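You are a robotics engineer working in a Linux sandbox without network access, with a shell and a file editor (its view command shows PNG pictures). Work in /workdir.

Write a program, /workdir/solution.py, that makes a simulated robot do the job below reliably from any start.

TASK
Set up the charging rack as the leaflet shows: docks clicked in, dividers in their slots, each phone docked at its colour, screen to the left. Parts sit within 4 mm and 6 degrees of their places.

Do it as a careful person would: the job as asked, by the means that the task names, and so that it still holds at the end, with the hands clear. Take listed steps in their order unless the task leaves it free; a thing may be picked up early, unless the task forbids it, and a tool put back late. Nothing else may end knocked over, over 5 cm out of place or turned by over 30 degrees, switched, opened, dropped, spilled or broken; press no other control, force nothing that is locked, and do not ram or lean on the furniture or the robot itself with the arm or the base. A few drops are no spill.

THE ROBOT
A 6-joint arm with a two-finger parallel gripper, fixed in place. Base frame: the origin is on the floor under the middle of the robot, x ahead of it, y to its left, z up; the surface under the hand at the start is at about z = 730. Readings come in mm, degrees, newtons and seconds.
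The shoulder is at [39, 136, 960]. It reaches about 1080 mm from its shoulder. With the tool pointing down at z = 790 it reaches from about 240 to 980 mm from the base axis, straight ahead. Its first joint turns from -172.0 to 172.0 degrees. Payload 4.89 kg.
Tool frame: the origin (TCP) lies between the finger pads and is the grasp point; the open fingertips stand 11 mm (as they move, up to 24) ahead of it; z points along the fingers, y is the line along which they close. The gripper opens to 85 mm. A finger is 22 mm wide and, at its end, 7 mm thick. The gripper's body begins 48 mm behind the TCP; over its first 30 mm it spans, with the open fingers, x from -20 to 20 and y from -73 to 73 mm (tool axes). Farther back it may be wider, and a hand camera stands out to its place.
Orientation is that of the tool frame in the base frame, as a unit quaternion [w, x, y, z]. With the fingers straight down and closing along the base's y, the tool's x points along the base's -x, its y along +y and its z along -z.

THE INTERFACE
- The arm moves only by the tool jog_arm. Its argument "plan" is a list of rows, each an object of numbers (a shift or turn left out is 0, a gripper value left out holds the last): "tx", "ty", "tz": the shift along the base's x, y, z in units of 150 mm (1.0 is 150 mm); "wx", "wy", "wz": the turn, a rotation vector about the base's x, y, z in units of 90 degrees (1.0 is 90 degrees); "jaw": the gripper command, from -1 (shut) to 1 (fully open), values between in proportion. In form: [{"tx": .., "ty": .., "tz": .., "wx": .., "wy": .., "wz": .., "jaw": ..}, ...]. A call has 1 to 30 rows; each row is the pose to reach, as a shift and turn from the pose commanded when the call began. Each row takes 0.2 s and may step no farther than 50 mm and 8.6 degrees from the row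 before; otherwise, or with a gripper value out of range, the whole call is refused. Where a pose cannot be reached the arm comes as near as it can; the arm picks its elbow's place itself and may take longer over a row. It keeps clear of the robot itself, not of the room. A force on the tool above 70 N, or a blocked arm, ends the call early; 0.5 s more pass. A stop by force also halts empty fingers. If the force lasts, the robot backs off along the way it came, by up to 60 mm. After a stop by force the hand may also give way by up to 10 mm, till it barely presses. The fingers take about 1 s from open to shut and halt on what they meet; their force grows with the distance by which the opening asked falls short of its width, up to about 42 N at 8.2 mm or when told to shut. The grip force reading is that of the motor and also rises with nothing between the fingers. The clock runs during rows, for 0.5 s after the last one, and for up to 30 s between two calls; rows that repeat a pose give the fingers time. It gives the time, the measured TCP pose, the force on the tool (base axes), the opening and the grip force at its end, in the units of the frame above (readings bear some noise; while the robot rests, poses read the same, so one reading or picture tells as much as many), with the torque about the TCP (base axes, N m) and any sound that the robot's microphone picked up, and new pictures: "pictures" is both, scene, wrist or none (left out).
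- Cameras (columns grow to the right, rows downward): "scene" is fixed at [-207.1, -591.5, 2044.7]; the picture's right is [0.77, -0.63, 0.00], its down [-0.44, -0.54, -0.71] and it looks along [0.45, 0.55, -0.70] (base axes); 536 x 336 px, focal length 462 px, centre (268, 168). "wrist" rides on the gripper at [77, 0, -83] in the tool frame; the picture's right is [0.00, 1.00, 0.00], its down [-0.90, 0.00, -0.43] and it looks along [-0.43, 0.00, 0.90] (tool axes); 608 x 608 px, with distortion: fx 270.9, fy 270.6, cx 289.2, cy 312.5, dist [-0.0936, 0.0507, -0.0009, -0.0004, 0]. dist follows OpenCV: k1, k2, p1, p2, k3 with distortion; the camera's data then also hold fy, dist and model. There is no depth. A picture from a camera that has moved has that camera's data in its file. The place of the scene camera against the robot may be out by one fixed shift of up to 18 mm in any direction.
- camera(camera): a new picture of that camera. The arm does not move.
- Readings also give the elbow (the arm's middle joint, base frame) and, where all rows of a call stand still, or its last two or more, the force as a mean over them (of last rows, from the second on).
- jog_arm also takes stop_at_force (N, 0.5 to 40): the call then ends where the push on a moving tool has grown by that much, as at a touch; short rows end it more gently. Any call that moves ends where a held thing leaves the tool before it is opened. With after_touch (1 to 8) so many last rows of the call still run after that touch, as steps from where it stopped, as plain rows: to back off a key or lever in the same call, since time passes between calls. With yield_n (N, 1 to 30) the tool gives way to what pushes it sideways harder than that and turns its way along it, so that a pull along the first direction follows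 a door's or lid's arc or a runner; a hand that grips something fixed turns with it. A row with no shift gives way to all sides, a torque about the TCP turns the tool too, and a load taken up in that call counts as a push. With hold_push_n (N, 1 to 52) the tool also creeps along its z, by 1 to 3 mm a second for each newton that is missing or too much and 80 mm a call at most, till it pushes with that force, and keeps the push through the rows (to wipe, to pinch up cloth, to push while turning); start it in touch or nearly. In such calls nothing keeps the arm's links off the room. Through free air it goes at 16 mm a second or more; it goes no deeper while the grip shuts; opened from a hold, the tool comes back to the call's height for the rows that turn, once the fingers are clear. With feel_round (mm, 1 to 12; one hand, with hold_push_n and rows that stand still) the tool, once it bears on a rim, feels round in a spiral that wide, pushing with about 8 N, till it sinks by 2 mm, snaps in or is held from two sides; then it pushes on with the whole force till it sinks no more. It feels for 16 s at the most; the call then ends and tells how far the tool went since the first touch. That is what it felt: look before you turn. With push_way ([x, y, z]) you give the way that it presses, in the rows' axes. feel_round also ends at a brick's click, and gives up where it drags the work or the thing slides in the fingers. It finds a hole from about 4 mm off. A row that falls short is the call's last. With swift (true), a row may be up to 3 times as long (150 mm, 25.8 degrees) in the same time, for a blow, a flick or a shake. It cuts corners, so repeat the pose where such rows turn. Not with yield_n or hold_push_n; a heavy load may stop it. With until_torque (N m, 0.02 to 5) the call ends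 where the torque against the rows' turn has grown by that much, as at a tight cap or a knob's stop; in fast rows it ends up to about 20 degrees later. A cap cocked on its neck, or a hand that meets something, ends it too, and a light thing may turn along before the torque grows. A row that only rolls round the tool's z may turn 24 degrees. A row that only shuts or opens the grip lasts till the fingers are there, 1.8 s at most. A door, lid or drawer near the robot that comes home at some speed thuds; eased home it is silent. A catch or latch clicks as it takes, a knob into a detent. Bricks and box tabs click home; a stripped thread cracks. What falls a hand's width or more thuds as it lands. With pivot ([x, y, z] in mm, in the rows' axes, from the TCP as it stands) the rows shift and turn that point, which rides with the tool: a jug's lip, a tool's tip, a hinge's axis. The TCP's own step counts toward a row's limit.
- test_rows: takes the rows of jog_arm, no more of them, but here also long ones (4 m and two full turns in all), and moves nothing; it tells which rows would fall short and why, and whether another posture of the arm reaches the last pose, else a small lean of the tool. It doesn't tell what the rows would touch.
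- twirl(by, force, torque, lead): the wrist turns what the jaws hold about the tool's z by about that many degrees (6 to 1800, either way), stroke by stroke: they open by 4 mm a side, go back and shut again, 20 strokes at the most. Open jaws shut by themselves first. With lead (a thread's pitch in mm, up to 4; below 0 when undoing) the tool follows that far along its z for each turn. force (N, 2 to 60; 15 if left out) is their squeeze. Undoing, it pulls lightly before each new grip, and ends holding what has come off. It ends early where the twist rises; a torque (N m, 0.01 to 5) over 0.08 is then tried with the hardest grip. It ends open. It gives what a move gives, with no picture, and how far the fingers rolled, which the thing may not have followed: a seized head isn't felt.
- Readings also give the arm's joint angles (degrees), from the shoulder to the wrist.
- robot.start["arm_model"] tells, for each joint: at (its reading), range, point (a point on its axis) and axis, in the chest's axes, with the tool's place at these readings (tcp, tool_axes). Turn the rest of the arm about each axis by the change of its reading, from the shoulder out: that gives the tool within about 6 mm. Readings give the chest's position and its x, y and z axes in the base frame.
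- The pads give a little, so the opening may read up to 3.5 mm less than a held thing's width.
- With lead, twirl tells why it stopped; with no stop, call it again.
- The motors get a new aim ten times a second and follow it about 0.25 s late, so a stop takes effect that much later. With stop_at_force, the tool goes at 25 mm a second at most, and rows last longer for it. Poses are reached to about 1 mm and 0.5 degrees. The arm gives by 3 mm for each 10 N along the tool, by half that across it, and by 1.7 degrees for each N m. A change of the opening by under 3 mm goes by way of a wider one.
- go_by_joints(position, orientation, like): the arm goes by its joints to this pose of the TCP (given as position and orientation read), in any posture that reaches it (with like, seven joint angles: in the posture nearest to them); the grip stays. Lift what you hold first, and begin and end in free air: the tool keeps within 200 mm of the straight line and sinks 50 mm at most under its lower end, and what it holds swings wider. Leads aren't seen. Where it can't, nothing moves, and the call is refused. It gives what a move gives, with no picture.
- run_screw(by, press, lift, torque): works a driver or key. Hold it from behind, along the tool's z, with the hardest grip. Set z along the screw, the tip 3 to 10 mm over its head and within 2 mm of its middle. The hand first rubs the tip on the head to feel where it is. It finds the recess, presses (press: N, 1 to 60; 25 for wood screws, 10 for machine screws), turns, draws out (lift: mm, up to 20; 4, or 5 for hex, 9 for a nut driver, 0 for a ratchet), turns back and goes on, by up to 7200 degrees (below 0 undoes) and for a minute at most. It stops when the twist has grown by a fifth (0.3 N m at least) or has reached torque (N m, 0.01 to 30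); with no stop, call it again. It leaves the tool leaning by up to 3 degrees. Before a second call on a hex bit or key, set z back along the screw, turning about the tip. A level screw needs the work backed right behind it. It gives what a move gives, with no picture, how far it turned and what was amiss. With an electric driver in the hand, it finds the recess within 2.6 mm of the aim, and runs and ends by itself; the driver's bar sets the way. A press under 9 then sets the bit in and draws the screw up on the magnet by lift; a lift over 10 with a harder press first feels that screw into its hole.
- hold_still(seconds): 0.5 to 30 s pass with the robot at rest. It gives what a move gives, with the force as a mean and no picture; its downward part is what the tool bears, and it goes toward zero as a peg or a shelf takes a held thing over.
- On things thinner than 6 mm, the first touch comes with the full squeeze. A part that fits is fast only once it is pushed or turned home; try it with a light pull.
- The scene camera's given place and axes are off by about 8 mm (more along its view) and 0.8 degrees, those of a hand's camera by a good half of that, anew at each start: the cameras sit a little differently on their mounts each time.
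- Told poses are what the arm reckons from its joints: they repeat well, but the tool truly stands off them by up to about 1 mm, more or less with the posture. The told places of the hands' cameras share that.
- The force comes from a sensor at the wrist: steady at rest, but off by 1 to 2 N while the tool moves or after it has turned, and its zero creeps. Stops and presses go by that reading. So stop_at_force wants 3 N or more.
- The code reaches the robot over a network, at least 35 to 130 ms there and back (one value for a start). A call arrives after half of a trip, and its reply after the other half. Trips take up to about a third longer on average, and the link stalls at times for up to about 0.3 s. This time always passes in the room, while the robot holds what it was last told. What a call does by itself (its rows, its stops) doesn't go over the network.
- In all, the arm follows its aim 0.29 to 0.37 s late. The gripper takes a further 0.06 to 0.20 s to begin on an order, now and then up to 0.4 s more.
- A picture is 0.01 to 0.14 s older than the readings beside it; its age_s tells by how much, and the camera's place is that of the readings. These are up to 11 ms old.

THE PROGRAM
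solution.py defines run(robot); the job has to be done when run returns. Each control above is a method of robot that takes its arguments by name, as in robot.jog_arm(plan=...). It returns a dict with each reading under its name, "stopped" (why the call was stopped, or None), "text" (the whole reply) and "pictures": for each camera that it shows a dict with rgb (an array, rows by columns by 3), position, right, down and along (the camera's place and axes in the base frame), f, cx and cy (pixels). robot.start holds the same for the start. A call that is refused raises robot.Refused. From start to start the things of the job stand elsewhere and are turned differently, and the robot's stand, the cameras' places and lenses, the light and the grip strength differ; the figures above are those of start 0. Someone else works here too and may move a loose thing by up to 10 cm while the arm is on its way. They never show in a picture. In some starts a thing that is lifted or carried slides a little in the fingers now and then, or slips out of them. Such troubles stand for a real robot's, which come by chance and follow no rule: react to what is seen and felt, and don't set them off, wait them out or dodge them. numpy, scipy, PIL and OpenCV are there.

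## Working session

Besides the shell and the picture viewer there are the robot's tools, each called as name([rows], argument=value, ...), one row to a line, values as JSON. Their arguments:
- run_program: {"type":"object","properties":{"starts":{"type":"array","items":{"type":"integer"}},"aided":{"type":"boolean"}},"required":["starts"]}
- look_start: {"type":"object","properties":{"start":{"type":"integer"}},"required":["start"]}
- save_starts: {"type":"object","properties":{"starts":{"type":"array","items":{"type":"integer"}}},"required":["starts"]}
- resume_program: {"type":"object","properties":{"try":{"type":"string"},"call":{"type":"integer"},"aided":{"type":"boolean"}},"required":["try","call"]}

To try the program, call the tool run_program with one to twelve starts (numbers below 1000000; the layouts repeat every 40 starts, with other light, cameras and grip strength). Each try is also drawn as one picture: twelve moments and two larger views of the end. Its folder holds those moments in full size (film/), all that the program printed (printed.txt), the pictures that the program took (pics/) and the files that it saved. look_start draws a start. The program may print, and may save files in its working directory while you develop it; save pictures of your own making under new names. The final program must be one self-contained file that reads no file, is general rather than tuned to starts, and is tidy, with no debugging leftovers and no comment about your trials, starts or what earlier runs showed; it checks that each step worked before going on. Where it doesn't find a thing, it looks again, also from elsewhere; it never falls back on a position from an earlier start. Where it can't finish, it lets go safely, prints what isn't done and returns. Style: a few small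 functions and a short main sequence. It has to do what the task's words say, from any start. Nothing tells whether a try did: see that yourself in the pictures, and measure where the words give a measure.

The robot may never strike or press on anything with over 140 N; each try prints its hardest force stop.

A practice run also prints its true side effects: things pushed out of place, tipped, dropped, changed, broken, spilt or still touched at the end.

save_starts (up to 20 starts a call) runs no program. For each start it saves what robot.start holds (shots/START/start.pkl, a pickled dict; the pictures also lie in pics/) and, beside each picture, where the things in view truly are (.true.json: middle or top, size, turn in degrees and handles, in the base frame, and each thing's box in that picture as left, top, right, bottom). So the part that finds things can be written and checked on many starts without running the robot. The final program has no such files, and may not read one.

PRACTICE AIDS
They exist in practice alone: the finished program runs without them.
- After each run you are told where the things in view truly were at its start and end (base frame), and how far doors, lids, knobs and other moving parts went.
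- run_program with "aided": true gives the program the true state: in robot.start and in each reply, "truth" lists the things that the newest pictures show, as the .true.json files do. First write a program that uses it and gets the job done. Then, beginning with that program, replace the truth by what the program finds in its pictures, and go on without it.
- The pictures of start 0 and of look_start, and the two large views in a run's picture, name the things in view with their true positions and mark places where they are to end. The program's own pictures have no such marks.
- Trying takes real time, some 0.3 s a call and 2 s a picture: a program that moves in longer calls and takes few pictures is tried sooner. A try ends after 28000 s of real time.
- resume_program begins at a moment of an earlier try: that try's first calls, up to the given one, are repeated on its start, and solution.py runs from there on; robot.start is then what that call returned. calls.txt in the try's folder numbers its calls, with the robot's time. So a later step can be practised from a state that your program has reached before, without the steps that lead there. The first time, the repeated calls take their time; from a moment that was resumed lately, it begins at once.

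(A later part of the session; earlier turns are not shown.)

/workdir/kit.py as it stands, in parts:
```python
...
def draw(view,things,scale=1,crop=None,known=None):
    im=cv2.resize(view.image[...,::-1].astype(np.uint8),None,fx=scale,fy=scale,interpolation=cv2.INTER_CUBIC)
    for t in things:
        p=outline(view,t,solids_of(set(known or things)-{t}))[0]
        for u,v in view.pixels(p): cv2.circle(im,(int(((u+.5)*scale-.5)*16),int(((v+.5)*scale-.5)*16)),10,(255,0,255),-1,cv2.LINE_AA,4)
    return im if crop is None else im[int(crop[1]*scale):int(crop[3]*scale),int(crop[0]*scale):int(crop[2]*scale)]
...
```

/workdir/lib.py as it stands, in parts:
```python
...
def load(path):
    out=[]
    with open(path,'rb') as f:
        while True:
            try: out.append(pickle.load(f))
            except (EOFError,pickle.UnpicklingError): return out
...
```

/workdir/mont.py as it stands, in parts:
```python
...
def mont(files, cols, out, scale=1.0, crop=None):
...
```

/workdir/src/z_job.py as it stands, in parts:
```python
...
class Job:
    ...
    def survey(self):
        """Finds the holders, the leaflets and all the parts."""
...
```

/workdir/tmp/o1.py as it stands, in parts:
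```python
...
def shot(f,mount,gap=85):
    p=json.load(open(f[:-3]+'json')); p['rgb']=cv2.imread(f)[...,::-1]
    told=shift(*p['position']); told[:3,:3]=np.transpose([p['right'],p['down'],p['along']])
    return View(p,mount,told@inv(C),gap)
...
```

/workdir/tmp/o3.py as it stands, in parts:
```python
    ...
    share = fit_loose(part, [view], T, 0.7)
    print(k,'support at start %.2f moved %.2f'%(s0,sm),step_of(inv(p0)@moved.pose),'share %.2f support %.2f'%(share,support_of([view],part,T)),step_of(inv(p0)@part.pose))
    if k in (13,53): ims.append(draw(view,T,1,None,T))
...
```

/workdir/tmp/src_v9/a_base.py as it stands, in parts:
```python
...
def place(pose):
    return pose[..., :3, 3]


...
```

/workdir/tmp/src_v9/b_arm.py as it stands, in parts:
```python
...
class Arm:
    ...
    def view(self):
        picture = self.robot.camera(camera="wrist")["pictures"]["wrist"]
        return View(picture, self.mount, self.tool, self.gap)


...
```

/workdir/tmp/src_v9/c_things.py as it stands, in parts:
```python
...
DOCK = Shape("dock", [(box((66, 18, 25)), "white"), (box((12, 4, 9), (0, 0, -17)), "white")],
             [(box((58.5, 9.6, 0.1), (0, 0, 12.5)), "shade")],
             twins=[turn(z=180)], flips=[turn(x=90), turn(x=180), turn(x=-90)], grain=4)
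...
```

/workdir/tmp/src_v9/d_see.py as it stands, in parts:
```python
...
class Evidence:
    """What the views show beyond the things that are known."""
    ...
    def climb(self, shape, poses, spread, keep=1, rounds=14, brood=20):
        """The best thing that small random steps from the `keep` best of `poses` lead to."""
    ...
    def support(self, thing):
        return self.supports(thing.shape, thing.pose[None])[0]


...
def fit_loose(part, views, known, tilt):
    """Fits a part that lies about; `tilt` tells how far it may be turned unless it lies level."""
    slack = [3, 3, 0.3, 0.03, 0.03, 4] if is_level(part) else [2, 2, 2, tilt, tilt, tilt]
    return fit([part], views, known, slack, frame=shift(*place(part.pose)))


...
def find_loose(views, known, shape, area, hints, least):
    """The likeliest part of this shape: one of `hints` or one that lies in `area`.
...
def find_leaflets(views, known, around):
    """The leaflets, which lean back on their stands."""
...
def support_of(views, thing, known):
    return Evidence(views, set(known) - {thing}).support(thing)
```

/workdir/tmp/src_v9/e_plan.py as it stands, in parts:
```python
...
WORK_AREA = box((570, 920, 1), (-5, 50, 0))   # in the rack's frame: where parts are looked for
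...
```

View /workdir/tmp/ends.png

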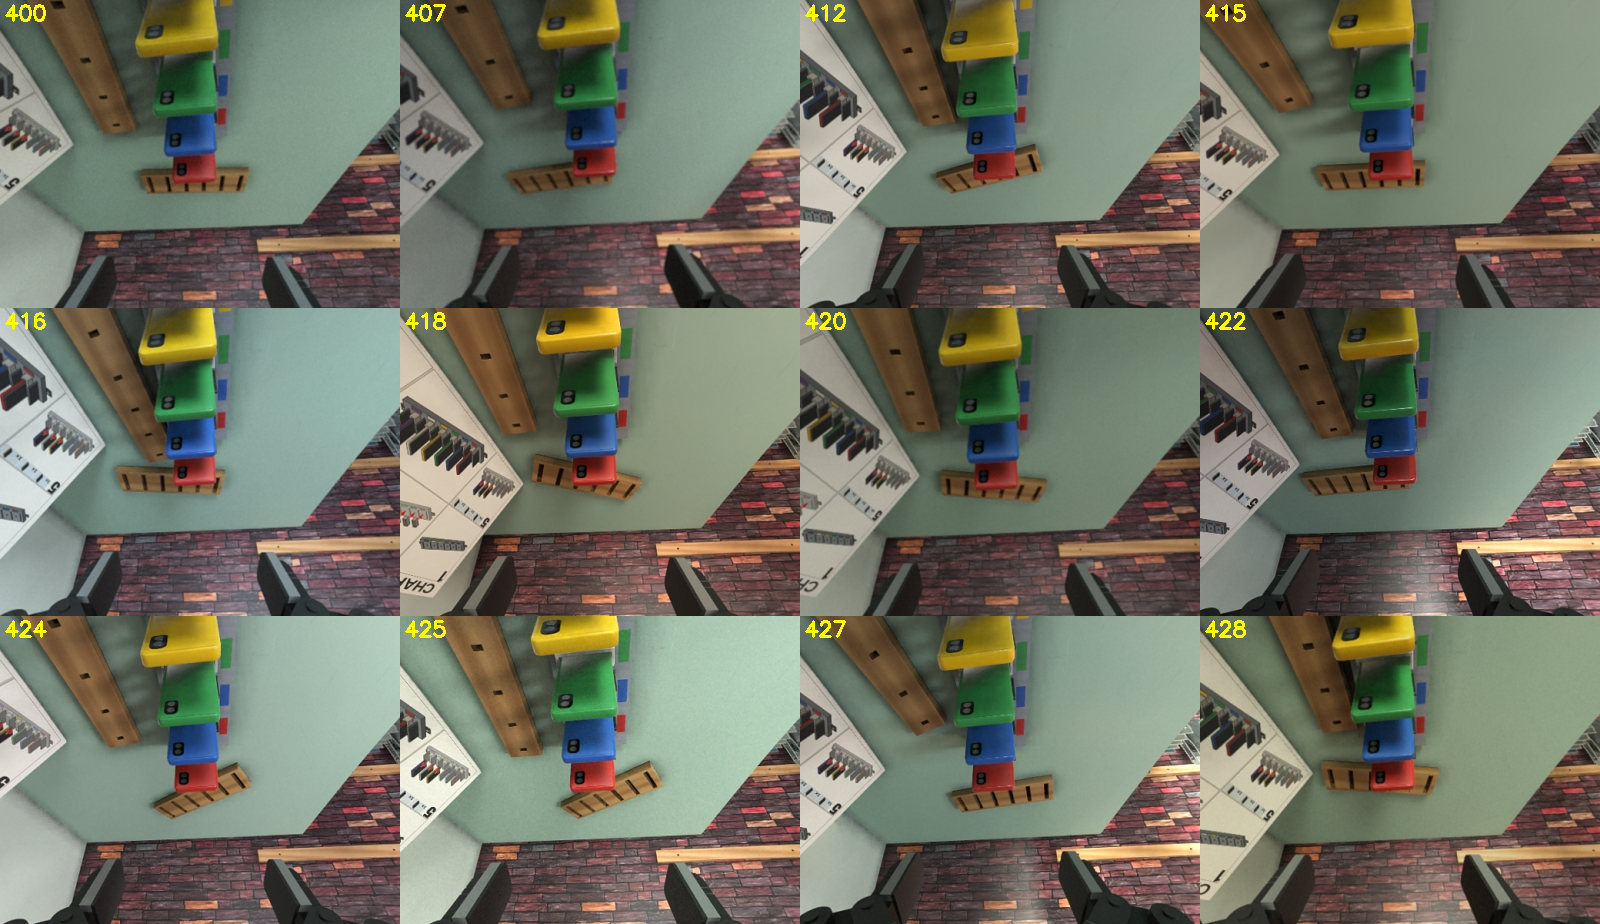

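run_program(starts=[462,449,466,469,470,472,473,474,476,477,478,479])

```text
start 462: the program ran to its end; ended at 1318 s after 474 calls; force stops 0; side effects: none; picture: runs/029_start462/film.png
truly, at the start (base frame, mm): black divider middle [667.0, -45.0, 766.0], turned 13.0 degrees; black divider middle [698.0, -37.0, 766.0], turned 13.0 degrees; black divider middle [729.0, -30.0, 766.0], turned 13.0 degrees; black divider middle [760.0, -23.0, 766.0], turned 13.0 degrees; black divider middle [792.0, -15.0, 766.0], turned 13.0 degrees; black divider middle [823.0, -8.0, 766.0], turned 13.0 degrees; black divider middle [854.0, -1.0, 766.0], turned 13.0 degrees; small red phone middle [801.0, 555.0, 796.0], turned 3.0 degrees; small blue phone middle [675.0, 548.0, 796.0], turned 3.0 degrees; small green phone middle [885.0, 559.0, 796.0], turned 3.0 degrees; small yellow phone middle [717.0, 550.0, 796.0], turned 3.0 degrees; small white phone middle [843.0, 557.0, 796.0], turned 3.0 degrees; small purple phone middle [759.0, 553.0, 796.0], turned 3.0 degrees; white dock middle [831.0, 480.0, 747.0], turned 77.0 degrees; white dock middle [791.0, 354.0, 756.0], turned -86.0 degrees; white dock middle [794.0, 304.0, 756.0], turned -86.0 degrees
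truly, at the end (base frame, mm): black divider middle [680.0, 120.0, 770.0], turned 90.0 degrees; black divider middle [680.0, 170.0, 770.0], turned 90.0 degrees; black divider middle [680.0, 219.0, 770.0], turned 90.0 degrees; black divider middle [680.0, 271.0, 770.0], turned 90.0 degrees; black divider middle [680.0, 320.0, 770.0], turned 90.0 degrees; black divider middle [680.0, 370.0, 770.0], turned 90.0 degrees; black divider middle [680.0, 420.0, 770.0], turned 90.0 degrees; small red phone middle [680.0, 395.0, 820.0], turned -90.0 degrees; small blue phone middle [680.0, 345.0, 820.0], turned -90.0 degrees; small green phone middle [680.0, 295.0, 820.0], turned -90.0 degrees; small yellow phone middle [680.0, 245.0, 820.0], turned -90.0 degrees; small white phone middle [680.0, 195.0, 820.0], turned -90.0 degrees; small purple phone middle [680.0, 145.0, 820.0], turned -90.0 degrees; white dock middle [680.0, 395.0, 759.0], turned 90.0 degrees; white dock middle [680.0, 295.0, 759.0], turned -90.0 degrees; white dock middle [680.0, 245.0, 759.0], turned -90.0 degrees
Looking again: the divider is not in the fingers
Looking again: the white phone is not in the fingers
The rack is set up.

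start 449: the program ran to its end; ended at 1111 s after 411 calls; force stops 0; side effects: none; picture: runs/029_start449/film.png
truly, at the start (base frame, mm): black divider middle [575.0, 22.0, 766.0], turned -10.0 degrees; black divider middle [606.0, 17.0, 766.0], turned -10.0 degrees; black divider middle [638.0, 12.0, 766.0], turned -10.0 degrees; black divider middle [669.0, 6.0, 766.0], turned -10.0 degrees; black divider middle [701.0, 1.0, 766.0], turned -10.0 degrees; black divider middle [732.0, -4.0, 766.0], turned -10.0 degrees; black divider middle [764.0, -10.0, 766.0], turned -10.0 degrees; small red phone middle [616.0, 613.0, 796.0], turned -24.0 degrees; small blue phone middle [501.0, 664.0, 796.0], turned -24.0 degrees; small green phone middle [693.0, 579.0, 796.0], turned -24.0 degrees; small yellow phone middle [539.0, 647.0, 796.0], turned -24.0 degrees; small white phone middle [654.0, 596.0, 796.0], turned -24.0 degrees; small purple phone middle [578.0, 630.0, 796.0], turned -24.0 degrees; white dock middle [707.0, 494.0, 747.0], turned 70.0 degrees; white dock middle [673.0, 366.0, 756.0], turned -92.0 degrees; white dock middle [672.0, 316.0, 756.0], turned -92.0 degrees
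truly, at the end (base frame, mm): black divider middle [580.0, 469.0, 770.0], turned 90.0 degrees; black divider middle [580.0, 420.0, 770.0], turned 90.0 degrees; black divider middle [580.0, 370.0, 770.0], turned 90.0 degrees; black divider middle [580.0, 320.0, 770.0], turned 90.0 degrees; black divider middle [580.0, 271.0, 770.0], turned 90.0 degrees; black divider middle [580.0, 220.0, 770.0], turned 90.0 degrees; black divider middle [580.0, 171.0, 770.0], turned 90.0 degrees; small red phone middle [580.0, 445.0, 820.0], turned -90.0 degrees; small blue phone middle [580.0, 395.0, 820.0], turned -90.0 degrees; small green phone middle [580.0, 345.0, 820.0], turned -90.0 degrees; small yellow phone middle [580.0, 295.0, 820.0], turned -90.0 degrees; small white phone middle [580.0, 245.0, 820.0], turned -90.0 degrees; small purple phone middle [580.0, 195.0, 820.0], turned -90.0 degrees; white dock middle [580.0, 445.0, 759.0], turned 90.0 degrees; white dock middle [580.0, 345.0, 759.0], turned -90.0 degrees; white dock middle [580.0, 295.0, 759.0], turned -90.0 degrees
The rack is set up.

start 466: the program ran to its end; ended at 1152 s after 414 calls; force stops 0; side effects: none; picture: runs/029_start466/film.png
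truly, at the start (base frame, mm): black divider middle [687.0, 68.0, 766.0], turned -28.0 degrees; black divider middle [715.0, 53.0, 766.0], turned -28.0 degrees; black divider middle [744.0, 38.0, 766.0], turned -28.0 degrees; black divider middle [772.0, 22.0, 766.0], turned -28.0 degrees; black divider middle [800.0, 7.0, 766.0], turned -28.0 degrees; black divider middle [828.0, -8.0, 766.0], turned -28.0 degrees; black divider middle [856.0, -23.0, 766.0], turned -28.0 degrees; small red phone middle [756.0, 606.0, 796.0], turned -13.0 degrees; small blue phone middle [633.0, 634.0, 796.0], turned -13.0 degrees; small green phone middle [838.0, 587.0, 796.0], turned -13.0 degrees; small yellow phone middle [674.0, 625.0, 796.0], turned -13.0 degrees; small white phone middle [797.0, 596.0, 796.0], turned -13.0 degrees; small purple phone middle [715.0, 615.0, 796.0], turned -13.0 degrees; white dock middle [775.0, 476.0, 747.0], turned 145.0 degrees; white dock middle [848.0, 392.0, 756.0], turned -84.0 degrees; white dock middle [854.0, 343.0, 756.0], turned -84.0 degrees
truly, at the end (base frame, mm): black divider middle [680.0, 470.0, 770.0], turned 90.0 degrees; black divider middle [680.0, 420.0, 770.0], turned 90.0 degrees; black divider middle [680.0, 370.0, 770.0], turned 90.0 degrees; black divider middle [680.0, 321.0, 770.0], turned 90.0 degrees; black divider middle [680.0, 271.0, 770.0], turned 90.0 degrees; black divider middle [680.0, 221.0, 770.0], turned 90.0 degrees; black divider middle [680.0, 170.0, 770.0], turned 90.0 degrees; small red phone middle [680.0, 445.0, 820.0], turned -90.0 degrees; small blue phone middle [680.0, 395.0, 820.0], turned -90.0 degrees; small green phone middle [680.0, 345.0, 820.0], turned -90.0 degrees; small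 yellow phone middle [680.0, 295.0, 820.0], turned -90.0 degrees; small white phone middle [680.0, 245.0, 820.0], turned -90.0 degrees; small purple phone middle [680.0, 195.0, 820.0], turned -90.0 degrees; white dock middle [680.0, 445.0, 759.0], turned 90.0 degrees; white dock middle [680.0, 395.0, 759.0], turned -90.0 degrees; white dock middle [680.0, 345.0, 759.0], turned -90.0 degrees
The rack is set up.

start 469: the program ran to its end; ended at 1156 s after 415 calls; force stops 0; side effects: none; picture: runs/029_start469/film.png
truly, at the start (base frame, mm): black divider middle [567.0, 22.0, 766.0], turned -9.0 degrees; black divider middle [599.0, 17.0, 766.0], turned -9.0 degrees; black divider middle [631.0, 12.0, 766.0], turned -9.0 degrees; black divider middle [662.0, 7.0, 766.0], turned -9.0 degrees; black divider middle [694.0, 2.0, 766.0], turned -9.0 degrees; black divider middle [725.0, -3.0, 766.0], turned -9.0 degrees; black divider middle [757.0, -8.0, 766.0], turned -9.0 degrees; small red phone middle [562.0, 605.0, 796.0], turned -16.0 degrees; small blue phone middle [441.0, 640.0, 796.0], turned -16.0 degrees; small green phone middle [642.0, 581.0, 796.0], turned -16.0 degrees; small yellow phone middle [481.0, 628.0, 796.0], turned -16.0 degrees; small white phone middle [602.0, 593.0, 796.0], turned -16.0 degrees; small purple phone middle [521.0, 617.0, 796.0], turned -16.0 degrees; white dock middle [725.0, 537.0, 747.0], turned -123.0 degrees; white dock middle [681.0, 416.0, 756.0], turned -91.0 degrees; white dock middle [680.0, 366.0, 756.0], turned -91.0 degrees
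truly, at the end (base frame, mm): black divider middle [580.0, 470.0, 770.0], turned 90.0 degrees; black divider middle [580.0, 420.0, 770.0], turned 90.0 degrees; black divider middle [580.0, 370.0, 770.0], turned 90.0 degrees; black divider middle [580.0, 320.0, 770.0], turned 90.0 degrees; black divider middle [580.0, 270.0, 770.0], turned 90.0 degrees; black divider middle [580.0, 220.0, 770.0], turned 90.0 degrees; black divider middle [580.0, 170.0, 770.0], turned 90.0 degrees; small red phone middle [580.0, 445.0, 820.0], turned -90.0 degrees; small blue phone middle [580.0, 395.0, 820.0], turned -90.0 degrees; small green phone middle [580.0, 345.0, 820.0], turned -90.0 degrees; small yellow phone middle [580.0, 295.0, 820.0], turned -90.0 degrees; small white phone middle [580.0, 245.0, 820.0], turned -90.0 degrees; small purple phone middle [580.0, 195.0, 820.0], turned -90.0 degrees; white dock middle [580.0, 445.0, 759.0], turned -90.0 degrees; white dock middle [580.0, 345.0, 759.0], turned -90.0 degrees; white dock middle [580.0, 295.0, 759.0], turned -90.0 degrees
The rack is set up.

start 470: the program ran to its end; ended at 1146 s after 413 calls; force stops 0; side effects: none; picture: runs/029_start470/film.png
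truly, at the start (base frame, mm): black divider middle [516.0, -12.0, 766.0], turned -12.0 degrees; black divider middle [547.0, -18.0, 766.0], turned -12.0 degrees; black divider middle [579.0, -24.0, 766.0], turned -12.0 degrees; black divider middle [610.0, -31.0, 766.0], turned -12.0 degrees; black divider middle [641.0, -37.0, 766.0], turned -12.0 degrees; black divider middle [673.0, -44.0, 766.0], turned -12.0 degrees; black divider middle [704.0, -50.0, 766.0], turned -12.0 degrees; small red phone middle [583.0, 588.0, 796.0], turned -21.0 degrees; small blue phone middle [466.0, 633.0, 796.0], turned -21.0 degrees; small green phone middle [662.0, 557.0, 796.0], turned -21.0 degrees; small yellow phone middle [505.0, 618.0, 796.0], turned -21.0 degrees; small white phone middle [622.0, 572.0, 796.0], turned -21.0 degrees; small purple phone middle [544.0, 603.0, 796.0], turned -21.0 degrees; white dock middle [666.0, 410.0, 748.0], turned 32.0 degrees; white dock middle [704.0, 327.0, 756.0], turned -78.0 degrees; white dock middle [715.0, 278.0, 756.0], turned -78.0 degrees
truly, at the end (base frame, mm): black divider middle [580.0, 419.0, 770.0], turned 90.0 degrees; black divider middle [580.0, 369.0, 770.0], turned 90.0 degrees; black divider middle [580.0, 321.0, 770.0], turned 90.0 degrees; black divider middle [580.0, 269.0, 770.0], turned 90.0 degrees; black divider middle [580.0, 219.0, 770.0], turned 90.0 degrees; black divider middle [580.0, 169.0, 770.0], turned 90.0 degrees; black divider middle [580.0, 120.0, 770.0], turned 90.0 degrees; small red phone middle [580.0, 395.0, 820.0], turned -91.0 degrees; small blue phone middle [580.0, 345.0, 820.0], turned -90.0 degrees; small green phone middle [580.0, 295.0, 820.0], turned -90.0 degrees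; small yellow phone middle [580.0, 245.0, 820.0], turned -90.0 degrees; small white phone middle [580.0, 195.0, 820.0], turned -90.0 degrees; small purple phone middle [580.0, 145.0, 820.0], turned -90.0 degrees; white dock middle [580.0, 395.0, 759.0], turned 90.0 degrees; white dock middle [580.0, 295.0, 759.0], turned -90.0 degrees; white dock middle [580.0, 245.0, 759.0], turned -90.0 degrees
The rack is set up.

start 472: the program ran to its end; ended at 1204 s after 422 calls; force stops 0; side effects: none; picture: runs/029_start472/film.png
truly, at the start (base frame, mm): black divider middle [646.0, 116.0, 766.0], turned -3.0 degrees; black divider middle [678.0, 115.0, 766.0], turned -3.0 degrees; black divider middle [710.0, 113.0, 766.0], turned -3.0 degrees; black divider middle [742.0, 112.0, 766.0], turned -3.0 degrees; black divider middle [774.0, 110.0, 766.0], turned -3.0 degrees; black divider middle [806.0, 109.0, 766.0], turned -3.0 degrees; black divider middle [838.0, 107.0, 766.0], turned -3.0 degrees; small red phone middle [686.0, 661.0, 796.0], turned 14.0 degrees; small blue phone middle [564.0, 631.0, 796.0], turned 14.0 degrees; small green phone middle [768.0, 681.0, 796.0], turned 14.0 degrees; small yellow phone middle [604.0, 641.0, 796.0], turned 14.0 degrees; small white phone middle [727.0, 671.0, 796.0], turned 14.0 degrees; small purple phone middle [645.0, 651.0, 796.0], turned 14.0 degrees; white dock middle [786.0, 453.0, 747.0], turned -31.0 degrees; white dock middle [865.0, 455.0, 756.0], turned -96.0 degrees; white dock middle [860.0, 405.0, 756.0], turned -96.0 degrees
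truly, at the end (base frame, mm): black divider middle [680.0, 521.0, 770.0], turned 90.0 degrees; black divider middle [680.0, 470.0, 770.0], turned 90.0 degrees; black divider middle [680.0, 420.0, 770.0], turned 90.0 degrees; black divider middle [680.0, 370.0, 770.0], turned 90.0 degrees; black divider middle [680.0, 320.0, 770.0], turned 90.0 degrees; black divider middle [680.0, 270.0, 770.0], turned 90.0 degrees; black divider middle [680.0, 221.0, 770.0], turned 90.0 degrees; small red phone middle [680.0, 495.0, 820.0], turned -90.0 degrees; small blue phone middle [680.0, 445.0, 820.0], turned -90.0 degrees; small green phone middle [680.0, 395.0, 820.0], turned -90.0 degrees; small yellow phone middle [680.0, 345.0, 820.0], turned -90.0 degrees; small white phone middle [680.0, 295.0, 820.0], turned -90.0 degrees; small purple phone middle [680.0, 245.0, 820.0], turned -90.0 degrees; white dock middle [680.0, 495.0, 759.0], turned -90.0 degrees; white dock middle [680.0, 395.0, 759.0], turned -90.0 degrees; white dock middle [680.0, 345.0, 759.0], turned -90.0 degrees
The rack is set up.

start 473: the program ran to its end; ended at 1196 s after 441 calls; force stops 0; side effects: none; picture: runs/029_start473/film.png
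truly, at the start (base frame, mm): black divider middle [615.0, 24.0, 766.0], turned -9.0 degrees; black divider middle [647.0, 19.0, 766.0], turned -9.0 degrees; black divider middle [678.0, 14.0, 766.0], turned -9.0 degrees; black divider middle [710.0, 9.0, 766.0], turned -9.0 degrees; black divider middle [741.0, 4.0, 766.0], turned -9.0 degrees; black divider middle [773.0, -1.0, 766.0], turned -9.0 degrees; black divider middle [805.0, -6.0, 766.0], turned -9.0 degrees; small red phone middle [721.0, 564.0, 796.0], turned -3.0 degrees; small blue phone middle [595.0, 571.0, 796.0], turned -3.0 degrees; small green phone middle [804.0, 560.0, 796.0], turned -3.0 degrees; small yellow phone middle [637.0, 569.0, 796.0], turned -3.0 degrees; small white phone middle [762.0, 562.0, 796.0], turned -3.0 degrees; small purple phone middle [679.0, 566.0, 796.0], turned -3.0 degrees; white dock middle [722.0, 456.0, 756.0], turned -91.0 degrees; white dock middle [764.0, 425.0, 751.0], turned 89.0 degrees; white dock middle [720.0, 356.0, 756.0], turned -91.0 degrees
truly, at the end (base frame, mm): black divider middle [630.0, 469.0, 770.0], turned 90.0 degrees; black divider middle [630.0, 419.0, 770.0], turned 90.0 degrees; black divider middle [630.0, 369.0, 770.0], turned 90.0 degrees; black divider middle [630.0, 320.0, 770.0], turned 90.0 degrees; black divider middle [630.0, 269.0, 770.0], turned 90.0 degrees; black divider middle [630.0, 219.0, 770.0], turned 90.0 degrees; black divider middle [630.0, 170.0, 770.0], turned 90.0 degrees; small red phone middle [630.0, 445.0, 820.0], turned -90.0 degrees; small blue phone middle [630.0, 395.0, 820.0], turned -90.0 degrees; small green phone middle [630.0, 345.0, 820.0], turned -90.0 degrees; small yellow phone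 middle [630.0, 295.0, 820.0], turned -90.0 degrees; small white phone middle [630.0, 245.0, 820.0], turned -90.0 degrees; small purple phone middle [630.0, 195.0, 820.0], turned -90.0 degrees; white dock middle [630.0, 345.0, 759.0], turned -90.0 degrees; white dock middle [630.0, 445.0, 759.0], turned 90.0 degrees; white dock middle [630.0, 295.0, 759.0], turned -89.0 degrees
Looking again: the divider is not in the fingers
The rack is set up.

start 474: the program ran to its end; ended at 1120 s after 410 calls; force stops 0; side effects: none; picture: runs/029_start474/film.png
truly, at the start (base frame, mm): black divider middle [463.0, -47.0, 766.0], turned 11.0 degrees; black divider middle [494.0, -41.0, 766.0], turned 11.0 degrees; black divider middle [526.0, -34.0, 766.0], turned 11.0 degrees; black divider middle [557.0, -28.0, 766.0], turned 11.0 degrees; black divider middle [589.0, -22.0, 766.0], turned 11.0 degrees; black divider middle [620.0, -16.0, 766.0], turned 11.0 degrees; black divider middle [651.0, -10.0, 766.0], turned 11.0 degrees; small red phone middle [620.0, 562.0, 796.0], turned -12.0 degrees; small blue phone middle [497.0, 588.0, 796.0], turned -12.0 degrees; small green phone middle [702.0, 544.0, 796.0], turned -12.0 degrees; small yellow phone middle [538.0, 579.0, 796.0], turned -12.0 degrees; small white phone middle [661.0, 553.0, 796.0], turned -12.0 degrees; small purple phone middle [579.0, 571.0, 796.0], turned -12.0 degrees; white dock middle [752.0, 402.0, 747.0], turned 60.0 degrees; white dock middle [740.0, 267.0, 756.0], turned -109.0 degrees; white dock middle [724.0, 220.0, 756.0], turned -109.0 degrees
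truly, at the end (base frame, mm): black divider middle [580.0, 120.0, 770.0], turned 90.0 degrees; black divider middle [580.0, 171.0, 770.0], turned 90.0 degrees; black divider middle [580.0, 220.0, 770.0], turned 90.0 degrees; black divider middle [580.0, 270.0, 770.0], turned 90.0 degrees; black divider middle [580.0, 320.0, 770.0], turned 90.0 degrees; black divider middle [580.0, 371.0, 770.0], turned 90.0 degrees; black divider middle [580.0, 420.0, 770.0], turned 90.0 degrees; small red phone middle [580.0, 395.0, 820.0], turned -90.0 degrees; small blue phone middle [580.0, 345.0, 820.0], turned -90.0 degrees; small green phone middle [580.0, 295.0, 820.0], turned -90.0 degrees; small yellow phone middle [580.0, 245.0, 820.0], turned -90.0 degrees; small white phone middle [580.0, 195.0, 820.0], turned -90.0 degrees; small purple phone middle [580.0, 145.0, 820.0], turned -90.0 degrees; white dock middle [580.0, 395.0, 759.0], turned 90.0 degrees; white dock middle [580.0, 345.0, 759.0], turned -90.0 degrees; white dock middle [580.0, 295.0, 759.0], turned -90.0 degrees
The rack is set up.

start 476: the program ran to its end; ended at 1120 s after 409 calls; force stops 0; side effects: none; picture: runs/029_start476/film.png
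truly, at the start (base frame, mm): black divider middle [585.0, 78.0, 766.0], turned -13.0 degrees; black divider middle [616.0, 71.0, 766.0], turned -13.0 degrees; black divider middle [648.0, 64.0, 766.0], turned -13.0 degrees; black divider middle [679.0, 57.0, 766.0], turned -13.0 degrees; black divider middle [710.0, 50.0, 766.0], turned -13.0 degrees; black divider middle [741.0, 43.0, 766.0], turned -13.0 degrees; black divider middle [773.0, 36.0, 766.0], turned -13.0 degrees; small red phone middle [584.0, 709.0, 796.0], turned 22.0 degrees; small blue phone middle [467.0, 661.0, 796.0], turned 22.0 degrees; small green phone middle [661.0, 741.0, 796.0], turned 22.0 degrees; small yellow phone middle [506.0, 677.0, 796.0], turned 22.0 degrees; small white phone middle [622.0, 725.0, 796.0], turned 22.0 degrees; small purple phone middle [545.0, 693.0, 796.0], turned 22.0 degrees; white dock middle [696.0, 564.0, 748.0], turned -159.0 degrees; white dock middle [708.0, 472.0, 756.0], turned -96.0 degrees; white dock middle [703.0, 423.0, 756.0], turned -96.0 degrees
truly, at the end (base frame, mm): black divider middle [580.0, 519.0, 770.0], turned 90.0 degrees; black divider middle [580.0, 469.0, 770.0], turned 90.0 degrees; black divider middle [580.0, 419.0, 770.0], turned 90.0 degrees; black divider middle [580.0, 370.0, 770.0], turned 90.0 degrees; black divider middle [580.0, 319.0, 770.0], turned 90.0 degrees; black divider middle [580.0, 269.0, 770.0], turned 90.0 degrees; black divider middle [580.0, 219.0, 770.0], turned 90.0 degrees; small red phone middle [580.0, 495.0, 820.0], turned -90.0 degrees; small blue phone middle [580.0, 445.0, 820.0], turned -90.0 degrees; small green phone middle [580.0, 395.0, 820.0], turned -90.0 degrees; small yellow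 phone middle [580.0, 345.0, 820.0], turned -90.0 degrees; small white phone middle [580.0, 295.0, 820.0], turned -90.0 degrees; small purple phone middle [580.0, 245.0, 820.0], turned -90.0 degrees; white dock middle [580.0, 495.0, 759.0], turned 90.0 degrees; white dock middle [580.0, 395.0, 759.0], turned -90.0 degrees; white dock middle [580.0, 345.0, 759.0], turned -90.0 degrees
The rack is set up.

start 477: the program ran to its end; ended at 1401 s after 411 calls; force stops 0; side effects: none; picture: runs/029_start477/film.png
truly, at the start (base frame, mm): black divider middle [579.0, 100.0, 766.0], turned 15.0 degrees; black divider middle [610.0, 108.0, 766.0], turned 15.0 degrees; black divider middle [641.0, 116.0, 766.0], turned 15.0 degrees; black divider middle [672.0, 124.0, 766.0], turned 15.0 degrees; black divider middle [703.0, 132.0, 766.0], turned 15.0 degrees; black divider middle [734.0, 140.0, 766.0], turned 15.0 degrees; black divider middle [765.0, 148.0, 766.0], turned 15.0 degrees; small red phone middle [674.0, 680.0, 796.0], turned -5.0 degrees; small blue phone middle [548.0, 692.0, 796.0], turned -5.0 degrees; small green phone middle [757.0, 672.0, 796.0], turned -5.0 degrees; small yellow phone middle [590.0, 688.0, 796.0], turned -5.0 degrees; small white phone middle [715.0, 676.0, 796.0], turned -5.0 degrees; small purple phone middle [632.0, 684.0, 796.0], turned -5.0 degrees; white dock middle [789.0, 584.0, 747.0], turned 158.0 degrees; white dock middle [897.0, 577.0, 739.0], turned 1.0 degrees; white dock middle [837.0, 509.0, 756.0], turned -94.0 degrees
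truly, at the end (base frame, mm): black divider middle [579.0, 100.0, 766.0], turned 15.0 degrees; black divider middle [610.0, 108.0, 766.0], turned 15.0 degrees; black divider middle [641.0, 116.0, 766.0], turned 15.0 degrees; black divider middle [672.0, 124.0, 766.0], turned 15.0 degrees; black divider middle [703.0, 132.0, 766.0], turned 15.0 degrees; black divider middle [734.0, 140.0, 766.0], turned 15.0 degrees; black divider middle [765.0, 148.0, 766.0], turned 15.0 degrees; small red phone middle [674.0, 680.0, 796.0], turned -5.0 degrees; small blue phone middle [548.0, 692.0, 796.0], turned -5.0 degrees; small green phone middle [757.0, 672.0, 796.0], turned -5.0 degrees; small yellow phone middle [590.0, 688.0, 796.0], turned -5.0 degrees; small white phone middle [715.0, 676.0, 796.0], turned -5.0 degrees; small purple phone middle [632.0, 684.0, 796.0], turned -5.0 degrees; white dock middle [680.0, 545.0, 759.0], turned 90.0 degrees; white dock middle [897.0, 577.0, 739.0], turned 1.0 degrees; white dock middle [680.0, 445.0, 759.0], turned -90.0 degrees
Looking again: the dock has moved
Looking again: the dock has moved
Looking again: the dock has moved
Looking again: the dock has moved
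Looking again: the dock has moved
Looking again: the dock has moved
Looking again: the dock has moved
Looking again: the dock has moved
Looking again: the dock has moved
Looking again: the dock has moved
Looking again: the dock has moved
Looking again: the dock has moved
Looking again: the dock was not to be gripped where it lay
Looking again: the dock has moved
Stopped because the dock has moved. Not in the rack: 1 x dock, 7 x divider, 1 x red phone, 1 x blue phone, 1 x green phone, 1 x yellow phone, 1 x white phone, 1 x purple phone

start 478: the program ran to its end; ended at 1127 s after 411 calls; force stops 0; side effects: none; picture: runs/029_start478/film.png
truly, at the start (base frame, mm): black divider middle [593.0, 45.0, 766.0], turned 17.0 degrees; black divider middle [624.0, 54.0, 766.0], turned 17.0 degrees; black divider middle [654.0, 64.0, 766.0], turned 17.0 degrees; black divider middle [685.0, 73.0, 766.0], turned 17.0 degrees; black divider middle [715.0, 83.0, 766.0], turned 17.0 degrees; black divider middle [746.0, 92.0, 766.0], turned 17.0 degrees; black divider middle [776.0, 102.0, 766.0], turned 17.0 degrees; small red phone middle [672.0, 630.0, 796.0], turned -23.0 degrees; small blue phone middle [556.0, 679.0, 796.0], turned -23.0 degrees; small green phone middle [750.0, 598.0, 796.0], turned -23.0 degrees; small yellow phone middle [595.0, 663.0, 796.0], turned -23.0 degrees; small white phone middle [711.0, 614.0, 796.0], turned -23.0 degrees; small purple phone middle [634.0, 646.0, 796.0], turned -23.0 degrees; white dock middle [799.0, 521.0, 756.0], turned -94.0 degrees; white dock middle [795.0, 472.0, 756.0], turned -94.0 degrees; white dock middle [792.0, 422.0, 756.0], turned -94.0 degrees
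truly, at the end (base frame, mm): black divider middle [630.0, 220.0, 770.0], turned 90.0 degrees; black divider middle [630.0, 270.0, 770.0], turned 90.0 degrees; black divider middle [630.0, 320.0, 770.0], turned 90.0 degrees; black divider middle [630.0, 370.0, 770.0], turned 90.0 degrees; black divider middle [630.0, 420.0, 770.0], turned 90.0 degrees; black divider middle [630.0, 469.0, 770.0], turned 90.0 degrees; black divider middle [630.0, 520.0, 770.0], turned 90.0 degrees; small red phone middle [630.0, 495.0, 820.0], turned -90.0 degrees; small blue phone middle [630.0, 445.0, 820.0], turned -90.0 degrees; small green phone middle [630.0, 395.0, 820.0], turned -90.0 degrees; small yellow phone middle [630.0, 345.0, 820.0], turned -90.0 degrees; small white phone middle [630.0, 295.0, 820.0], turned -90.0 degrees; small purple phone middle [630.0, 245.0, 820.0], turned -90.0 degrees; white dock middle [630.0, 445.0, 759.0], turned -90.0 degrees; white dock middle [630.0, 395.0, 759.0], turned -90.0 degrees; white dock middle [630.0, 345.0, 759.0], turned -90.0 degrees
The rack is set up.

start 479: the program ran to its end; ended at 1112 s after 408 calls; force stops 0; side effects: none; picture: runs/029_start479/film.png
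truly, at the start (base frame, mm): black divider middle [463.0, 31.0, 766.0], turned -2.0 degrees; black divider middle [495.0, 30.0, 766.0], turned -2.0 degrees; black divider middle [527.0, 29.0, 766.0], turned -2.0 degrees; black divider middle [559.0, 28.0, 766.0], turned -2.0 degrees; black divider middle [591.0, 27.0, 766.0], turned -2.0 degrees; black divider middle [623.0, 26.0, 766.0], turned -2.0 degrees; black divider middle [655.0, 25.0, 766.0], turned -2.0 degrees; small red phone middle [726.0, 619.0, 796.0], turned -15.0 degrees; small blue phone middle [605.0, 651.0, 796.0], turned -15.0 degrees; small green phone middle [808.0, 597.0, 796.0], turned -15.0 degrees; small yellow phone middle [645.0, 640.0, 796.0], turned -15.0 degrees; small white phone middle [767.0, 608.0, 796.0], turned -15.0 degrees; small purple phone middle [686.0, 629.0, 796.0], turned -15.0 degrees; white dock middle [747.0, 481.0, 747.0], turned 30.0 degrees; white dock middle [668.0, 401.0, 756.0], turned -90.0 degrees; white dock middle [668.0, 351.0, 756.0], turned -90.0 degrees
truly, at the end (base frame, mm): black divider middle [580.0, 469.0, 770.0], turned 90.0 degrees; black divider middle [580.0, 421.0, 770.0], turned 90.0 degrees; black divider middle [580.0, 369.0, 770.0], turned 90.0 degrees; black divider middle [580.0, 320.0, 770.0], turned 90.0 degrees; black divider middle [580.0, 270.0, 770.0], turned 90.0 degrees; black divider middle [580.0, 220.0, 770.0], turned 90.0 degrees; black divider middle [580.0, 169.0, 770.0], turned 90.0 degrees; small red phone middle [580.0, 445.0, 820.0], turned -90.0 degrees; small blue phone middle [580.0, 395.0, 820.0], turned -90.0 degrees; small green phone middle [580.0, 345.0, 820.0], turned -90.0 degrees; small yellow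 phone middle [580.0, 295.0, 820.0], turned -90.0 degrees; small white phone middle [580.0, 245.0, 820.0], turned -90.0 degrees; small purple phone middle [580.0, 195.0, 820.0], turned -90.0 degrees; white dock middle [580.0, 445.0, 759.0], turned 90.0 degrees; white dock middle [580.0, 295.0, 759.0], turned -90.0 degrees; white dock middle [580.0, 245.0, 759.0], turned -90.0 degrees
The rack is set up.
```

```bash
cd /workdir && python - <<'E'
import cv2,glob,numpy as np,json,re
r='runs/029_start477'
F=sorted(glob.glob(r+'/pics/*_wrist.png'))[1:]
L=[l.split() for l in open(r+'/calls.txt') if l[0].isdigit()]
C=[(int(l[0]),float(l[1])) for l in L if 'camera' in l[-1]]
print(len(F),len(C))
S=[]
for k,(f,c) in enumerate(zip(F,C)):
    p=json.load(open(f[:-3]+'json'))
    if p['position'][2]<930: S.append(k); print(k,c,np.round(p['position']),np.round(p['along'],2))
E
```

```text
157 157
13 (30, 107.3) [754. 499. 904.] [ 0.19  0.47 -0.86]
14 (48, 155.1) [772. 259. 903.] [ 0.41 -0.16 -0.9 ]
15 (66, 200.0) [746. 515. 906.] [ 0.51 -0.04 -0.86]
16 (84, 250.3) [750. 575. 820.] [ 0.87  0.01 -0.5 ]
26 (105, 326.9) [749. 574. 819.] [ 0.87  0.01 -0.49]
36 (126, 404.7) [744. 573. 829.] [ 0.87  0.01 -0.49]
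46 (147, 482.5) [744. 573. 828.] [ 0.87  0.02 -0.49]
56 (168, 557.3) [756. 463. 912.] [ 0.43 -0.03 -0.9 ]
57 (186, 607.3) [751. 574. 818.] [ 0.87  0.01 -0.49]
67 (208, 686.3) [750. 574. 819.] [ 0.87  0.01 -0.49]
77 (230, 761.8) [746. 574. 831.] [ 0.87  0.01 -0.5 ]
87 (251, 838.4) [746. 573. 830.] [ 0.87  0.01 -0.49]
97 (273, 912.8) [754. 413. 913.] [ 0.43 -0.03 -0.9 ]
98 (291, 963.7) [751. 573. 820.] [ 0.87  0.02 -0.49]
108 (312, 1038.8) [751. 573. 819.] [ 0.87  0.02 -0.49]
118 (332, 1113.6) [745. 574. 828.] [ 0.87  0.01 -0.49]
128 (353, 1188.8) [745. 575. 831.] [ 0.87  0.01 -0.49]
147 (392, 1332.9) [750. 573. 818.] [ 0.87  0.02 -0.49]
```

```bash
cd /workdir && cat src/e_plan.py
```

```text
# ---------------------------------------------------------------- planning

LIFT = 42.0        # parts are lifted, and brought over their goal, this high
STAND_OFF = 55.0   # the open hand comes in, and leaves, this far along its fingers
SLIDE = 18.0       # room left below a carried part in case it slides in the fingers
LOOK_HEIGHT = TABLE + 190
MAX_LEAN = 62.0
WORK_AREA = box((570, 920, 1), (-5, 50, 0))   # in the rack's frame: where parts are looked for
# Boxes, in the rack's frame, that the hand stays out of: the rest of the table, and the rack's lugs.
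BOUNDS = np.array([box((2000, 200, 2000), (0, 640, 0)), box((2000, 400, 130), (0, -620, 0)),
                   box((2000, 400, 700), (0, -830, 0)), box((24, 374, 7), (0, 0, -17.5))])
# Places in front of the rack, in its frame, where a part may be laid down, and the ways in which it may lie.
PARKING = [(-180, 0), (-180, 170), (-180, -170), (-135, 80), (-135, -80), (-225, 280)]
FLAT = (turn(z=np.arange(0, 360, 45))[:, None] @ turn(x=90) @ turn(z=[0, 180])).reshape(-1, 4, 4)
# Turns that the closing fingers may give a part which cannot be gripped square.
SKEWS = [np.eye(4), *(turn(*angle * axis) for angle in (6, -6, 12, -12, 24, -24) for axis in np.eye(3))]

Grasp = namedtuple("Grasp", "hold skew width opening goal cost")


@functools.cache
def holds_of(shape):
    """Ways to hold a part: the tool's pose in its frame, the width held, the opening, and a cost."""
    top = shape.size[2] / 2
    aims = sorted({0, *(side * max(top - depth, 0) for side in (1, -1) for depth in (10, 20, 25))})
    tilt, side, aim, beyond = np.reshape(np.meshgrid(range(0, 360, 5), (0, 180), aims, range(-10, 19)), (4, -1))
    low, high = shape.corners[:, 2].min(), shape.corners[:, 2].max()
    across = [(np.eye(4), 0, shape.size[1], 0), (np.eye(4), 90, shape.size[0], 15),
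              (shift(z=(low + high) / 2) @ turn(y=90), 90, high - low, 40)]
    ways = []
    for frame, spin, width, cost in (way for way in across if way[2] < FULL_GAP):
        tip = tip_ahead(width)
        holds = frame @ shift(z=aim) @ turn(z=spin + side) @ turn(y=tilt) @ DOWN @ shift(z=beyond - tip)
        pad = [(x * PAD_WIDTH / 2, 0, tip + (z - 1) * PAD_LENGTH / 2)
               for x in middles(PAD_WIDTH, 2) for z in middles(PAD_LENGTH, 2)]
        overlap = (np.abs(mapped(holds, pad)) < shape.size / 2).all(-1).mean(-1)
        usable = (overlap > 0.012) & ~collides(holds[:, None] @ hand_boxes(width + 8), shape.solids, 3)
        costs = cost + 25 / np.sqrt(np.minimum(overlap[usable], 0.75))
        for room, extra in ((16, 0), (8, 20)):
            sizes = np.broadcast_arrays(width, min(width + room, FULL_GAP), costs + extra)
            ways.append((holds[usable], *sizes))
    return [np.concatenate(column) for column in zip(*ways)]


@functools.cache
def closing_hand(width, opening):
    """The room that the hand takes as it closes on a part."""
    return np.concatenate([hand_boxes(opening), hand_boxes((opening + width) / 2)[5:7], hand_boxes(width)[5:]])


def closes_on(part, tool, width, opening):
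    """Whether the open hand is clear of the part, and both fingers meet it as they close."""
    pads = shift(0, [[width / 2], [-width / 2]], tip_ahead(width) - PAD_LENGTH / 2) @ box((PAD_WIDTH, 16, PAD_LENGTH))
    meet = collides(tool @ pads, part.solids, -2).all()
    return meet and not collides(tool @ hand_boxes(opening)[None], part.solids, 1.5)[0]


def looking(target, distance, *angles):
    """The pose of the tool that shows `target` well clear of the fingers."""
    tool = pointing(*angles)
    point = np.asarray(target) - tool[:3, :3] @ (EYE + distance * turn(y=-5)[:3, 2])
    return placed_at(tool, np.maximum(point, [-np.inf, -np.inf, LOOK_HEIGHT]))


class Space:
    """Finds grasps and routes among the things."""

    def __init__(self, reach, rack, things, shunned=()):
        self.reach, self.rack, self.front = reach, rack, mapped(rack.pose, (-300, 0, 100))
        self.obstacles = np.array([*solids_of(things), *rack.pose @ BOUNDS, *shunned])

    def free(self, tools, body, margin):
        """For each pose of the tool: whether it is in reach, with the wrist and
        `body`, boxes in the tool's frame, clear of everything."""
        movers = np.concatenate([tools[:, None] @ body, self.reach.wrist_boxes(tools)], axis=1)
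        return self.reach.allows(tools) & (lowest(movers) > TABLE) & ~collides(movers, self.obstacles, margin)

    def grasp(self, part, goals, margin, skew=SKEWS[0]):
        """The best grasp that takes the part to one of the goals, or None."""
        holds, widths, openings, costs = holds_of(part.shape)
        picks = part.pose @ skew @ holds
        upright = np.flatnonzero((lean_of(picks) < MAX_LEAN) & self.reach.allows(picks))
        holds, widths, openings, costs, picks = (a[upright] for a in (holds, widths, openings, costs, picks))
        puts = np.array(goals)[:, None] @ holds
        for tools in (picks, puts):
            lean, camera = lean_of(tools), place(tools) + tools[..., :3, :3] @ EYE
            away = norm((camera - self.front)[..., :2], axis=-1)
            costs = costs + np.where(lean < MAX_LEAN, 0.4 * lean + lean ** 2 / 70 + 0.15 * away, np.inf)
        ranked = np.argsort(costs, axis=None)[:np.isfinite(costs).sum()]
        for batch in np.array_split(ranked, len(ranked) // 200 + 1):
            goal, k = np.unravel_index(batch, costs.shape)
            for end, (back, up) in itertools.product(range(2), ((0, 0), (STAND_OFF, 0), (25, 0), (0, LIFT), (0, 20))):
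                if len(k):
                    tools = shift(z=up) @ (picks[k], puts[goal, k])[end] @ shift(z=-back)
                    hands = np.array([closing_hand(*sizes) for sizes in zip(widths[k], openings[k])])
                    free = self.free(tools, hands, margin)
                    goal, k = goal[free], k[free]
            for g, i in zip(goal, k):
                if closes_on(part, picks[i], widths[i], openings[i]):
                    return Grasp(holds[i], skew, widths[i], openings[i], goals[g], costs[g, i])
        return None

    def pressing(self, part, near):
        """The pose, turned as little from `near` as may be, in which the shut fingertips touch the part's top."""
        above = place(part.pose) + 200 * UP
        top = above - UP * ray_hits(inv(part.solids[0]), above, -UP[None])
        spin = 90 * round(self.reach.angles(near)[0] / 90)
        for lean, more in itertools.product((0, 10, 20), (0, 90, -90, 180)):
            tool = shift(*top) @ turn(y=-lean) @ pointing(spin + more) @ shift(z=-tip_ahead(0))
            tool = shift(z=top[2] - lowest(tool @ hand_boxes(0))) @ tool
            if self.free(shift(z=[1, 20]) @ tool, hand_boxes(0), 0).all():
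                return tool
        raise Trouble(f"the fingertips do not get to the {part.shape.name}")

    def parking(self, shape, turns):
        """Place by place: those poses of the shape, turned in these ways, in which it has room on the table."""
        for x, y in PARKING:
            spots = above_table(shape, shift(*mapped(self.rack.pose, (x, y, 0))[:2]) @ turns)
            yield spots[~collides(spots[:, None] @ shape.solids, self.obstacles, 30)]

    def parking_grasp(self, part, goals, margin):
        """The grasp that lays the part down where it can best be gripped anew for one of the goals, or None."""
        if not self.grasp(part, [part.pose], margin):
            return None
        for spots in self.parking(part.shape, FLAT):
            onward = [self.grasp(Thing(part.shape, spot), goals, margin) for spot in spots]
            pairs = [(self.grasp(part, [spot], margin), second) for spot, second in zip(spots, onward) if second]
            pairs = [(first.cost + second.cost, first) for first, second in pairs if first]
            if pairs:
                return min(pairs, key=lambda pair: pair[0])[1]
        return None

    def clearing(self, shape, pose):
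        """Sets of poses in the open for a part that is turned like `pose`: first
        lying flat, then only tipped toward that, so that it lies down when it is let go."""
        tip = righting(pose[:3, 1] * np.copysign(1, pose[2, 1]))
        for share in (1, 0.6, 0.4, 0):
            turns = turn(z=np.arange(0, 360, 90)) @ turn(*share * tip) @ placed_at(pose, 0)
            yield from filter(len, self.parking(shape, turns))

    def clearing_grasp(self, part):
        """A grasp, askew if need be, that gets the part into the open, or None."""
        grasps = (self.grasp(part, spots, 0.5, skew) for skew in SKEWS
                  if self.grasp(part, [part.pose @ skew], 0.5, skew)
                  for spots in self.clearing(part.shape, part.pose @ skew))
        return next(filter(None, grasps), None)

    def way_out(self, part, tool):
        """A short level shift of the part, and of the tool on its top, after which it can be gripped."""
        for far, angle in itertools.product((25, 50, 90), range(0, 360, 45)):
            steps = shift(*np.outer(turn(z=angle)[:2, 0], np.linspace(10, far, 6)), 8)
            moved = Thing(part.shape, steps[-1] @ part.pose)
            blocked = collides(steps[:, None] @ part.solids, self.obstacles, -1).any()
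            if not blocked and self.free(steps @ tool, hand_boxes(0), 0).all() and self.grasp(moved, [moved.pose], 4):
                return shift(z=-8) @ steps[-1]
        raise Trouble(f"the {part.shape.name} cannot be grasped")

    def resting_place(self, part, grasp):
        """A pose in the open at which the held part can be let go."""
        for spots in self.clearing(part.shape, part.pose):
            tools = spots @ grasp.hold
            free = self.free(tools, closing_hand(grasp.width, grasp.opening), 10) & (lean_of(tools) < MAX_LEAN)
            if free.any():
                return spots[free][0]
        raise Trouble(f"there is no room for the {part.shape.name}")

    def detours(self, tool):
        """Poses above and beside the tool's, through which a route may lead."""
        spin = heading(*tool[:2, 1])
        offsets = [(0, 0)] + [far * turn(z=spin + side)[:2, 0] for far in (110, 200) for side in range(0, 360, 90)]
        return self.reach.pulled_in(np.array([shift(*offset, up) @ tool
                                              for offset in offsets for up in (0, 40, 90, 150, 220)]))

    def route(self, start, end, body, margin):
        """The stops of a short and low way, rather in front of the things than behind them,
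        on which `body` keeps `margin` clear; near both ends it may pass closer."""
        def clear(a, b):
            tools = self.reach.line(a, b, 7)
            near = np.min([norm((tools - pose)[:, :3] * [70, 70, 70, 1], axis=(1, 2)) for pose in (start, end)], 0)
            return self.free(tools, body, np.minimum(0.3 * near - 1, margin)).all()

        outs = [stop for stop in self.detours(start) if clear(start, stop)] or self.detours(start)[2:5]
        ins = [stop for stop in self.detours(end) if clear(stop, end)]
        ways = np.reshape([(start, a, b, end) for a in outs for b in ins], (-1, 4, 4, 4))
        x, _, z = np.moveaxis(mapped(inv(self.rack.pose), place(ways)), -1, 0)
        costs = norm(np.diff(place(ways), axis=1), axis=2).sum(1) + (z + 0.4 * np.abs(x + 130)).sum(1)
        for way in ways[np.argsort(costs)]:
            if clear(way[1], way[2]):
                return [stop for stop, last in zip(way[1:], way) if not np.allclose(stop, last, atol=0.01)] or [end]
        raise Trouble("there is no clear way for the hand")
```

```bash
cd /workdir && cat > tmp/o5.py <<'E'
from tmp.o1 import *
T,views,mount,F=survey('029_start477')
T+=find_leaflets(views,T,place(T[0].pose))
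D=[]
for k in range(6-sum(t.shape is DOCK for t in T)):
    q=find_loose(views,T,DOCK,T[0].pose@WORK_AREA,[],600); print('dock',place(q.pose),q.pose[2,:3],'support',support_of(views,q,T)); T.append(q); D.append(q)
pickle.dump(([(ALL.index(t.shape),t.pose,T.index(t.base) if t.base else None) for t in T],mount,F),open('tmp/sv_477.pkl','wb'))
part=max(D,key=lambda q:q.pose[0,3]); p0=part.pose.copy()
T=[t for t in T if t.shape is not DOCK or t is part]
ims=[]
for k in (16,26,36,57,77,98,128,147):
    part.pose=p0.copy(); view=shot(F[k],mount,75)
    s0=support_of([view],part,T)
    evidence = Evidence([view], set(T) - {part})
    moved = evidence.climb(part.shape, [part.pose] * 3, (8, 8, 0, 0, 0, 6), 3)
    sm=evidence.support(moved)
    part.pose = moved.pose if sm > max(evidence.support(part) + 0.08,0.3) else part.pose
    share = fit_loose(part, [view], T, 0.7)
    print(k,'support at start %.2f moved %.2f'%(s0,sm),place(moved.pose)-place(p0),'share %.2f support %.2f'%(share,support_of([view],part,T)),place(part.pose)-place(p0))
    if k in (16,): ims+=[view.image[...,::-1].copy(),draw(view,T,1,None,T)]
mont(ims,2,'tmp/m477.png')
E
./py tmp/o5.py
```

```text
dock [788.23 583.02 751.39] [-0. -0.  1.] support 0.9606677848166361
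dock [845.12 231.43 751.26] [-0.  0.  1.] support 0.9466335625714829
dock [896.31 575.05 744.11] [ 0.07  0.97 -0.22] support 0.9068815721584473
16 support at start 0.69 moved 0.83 [-3.78  3.72  0.  ] share 0.08 support 0.69 [-4.35  4.93  1.05]
26 support at start 0.69 moved 0.82 [-4.53  4.07  0.  ] share 0.09 support 0.82 [-4.56  4.07 -0.31]
36 support at start 0.72 moved 0.84 [-1.92  3.18  0.  ] share 0.15 support 0.80 [-0.92  4.02 -2.22]
57 support at start 0.70 moved 0.84 [-4.18  2.98  0.  ] share 0.20 support 0.77 [-3.95 -0.47 -0.87]
77 support at start 0.77 moved 0.83 [1.43 3.35 0.  ] share 0.09 support 0.84 [ 3.99  1.93 -2.45]
98 support at start 0.69 moved 0.78 [3.   2.01 0.  ] share 0.16 support 0.77 [ 4.69  2.12 -1.88]
128 support at start 0.75 moved 0.85 [-0.14  2.9   0.  ] share 0.20 support 0.82 [ 2.28  2.42 -3.08]
147 support at start 0.70 moved 0.82 [-5.73  3.22  0.  ] share 0.09 support 0.59 [-5.53  0.91 -1.35]
```

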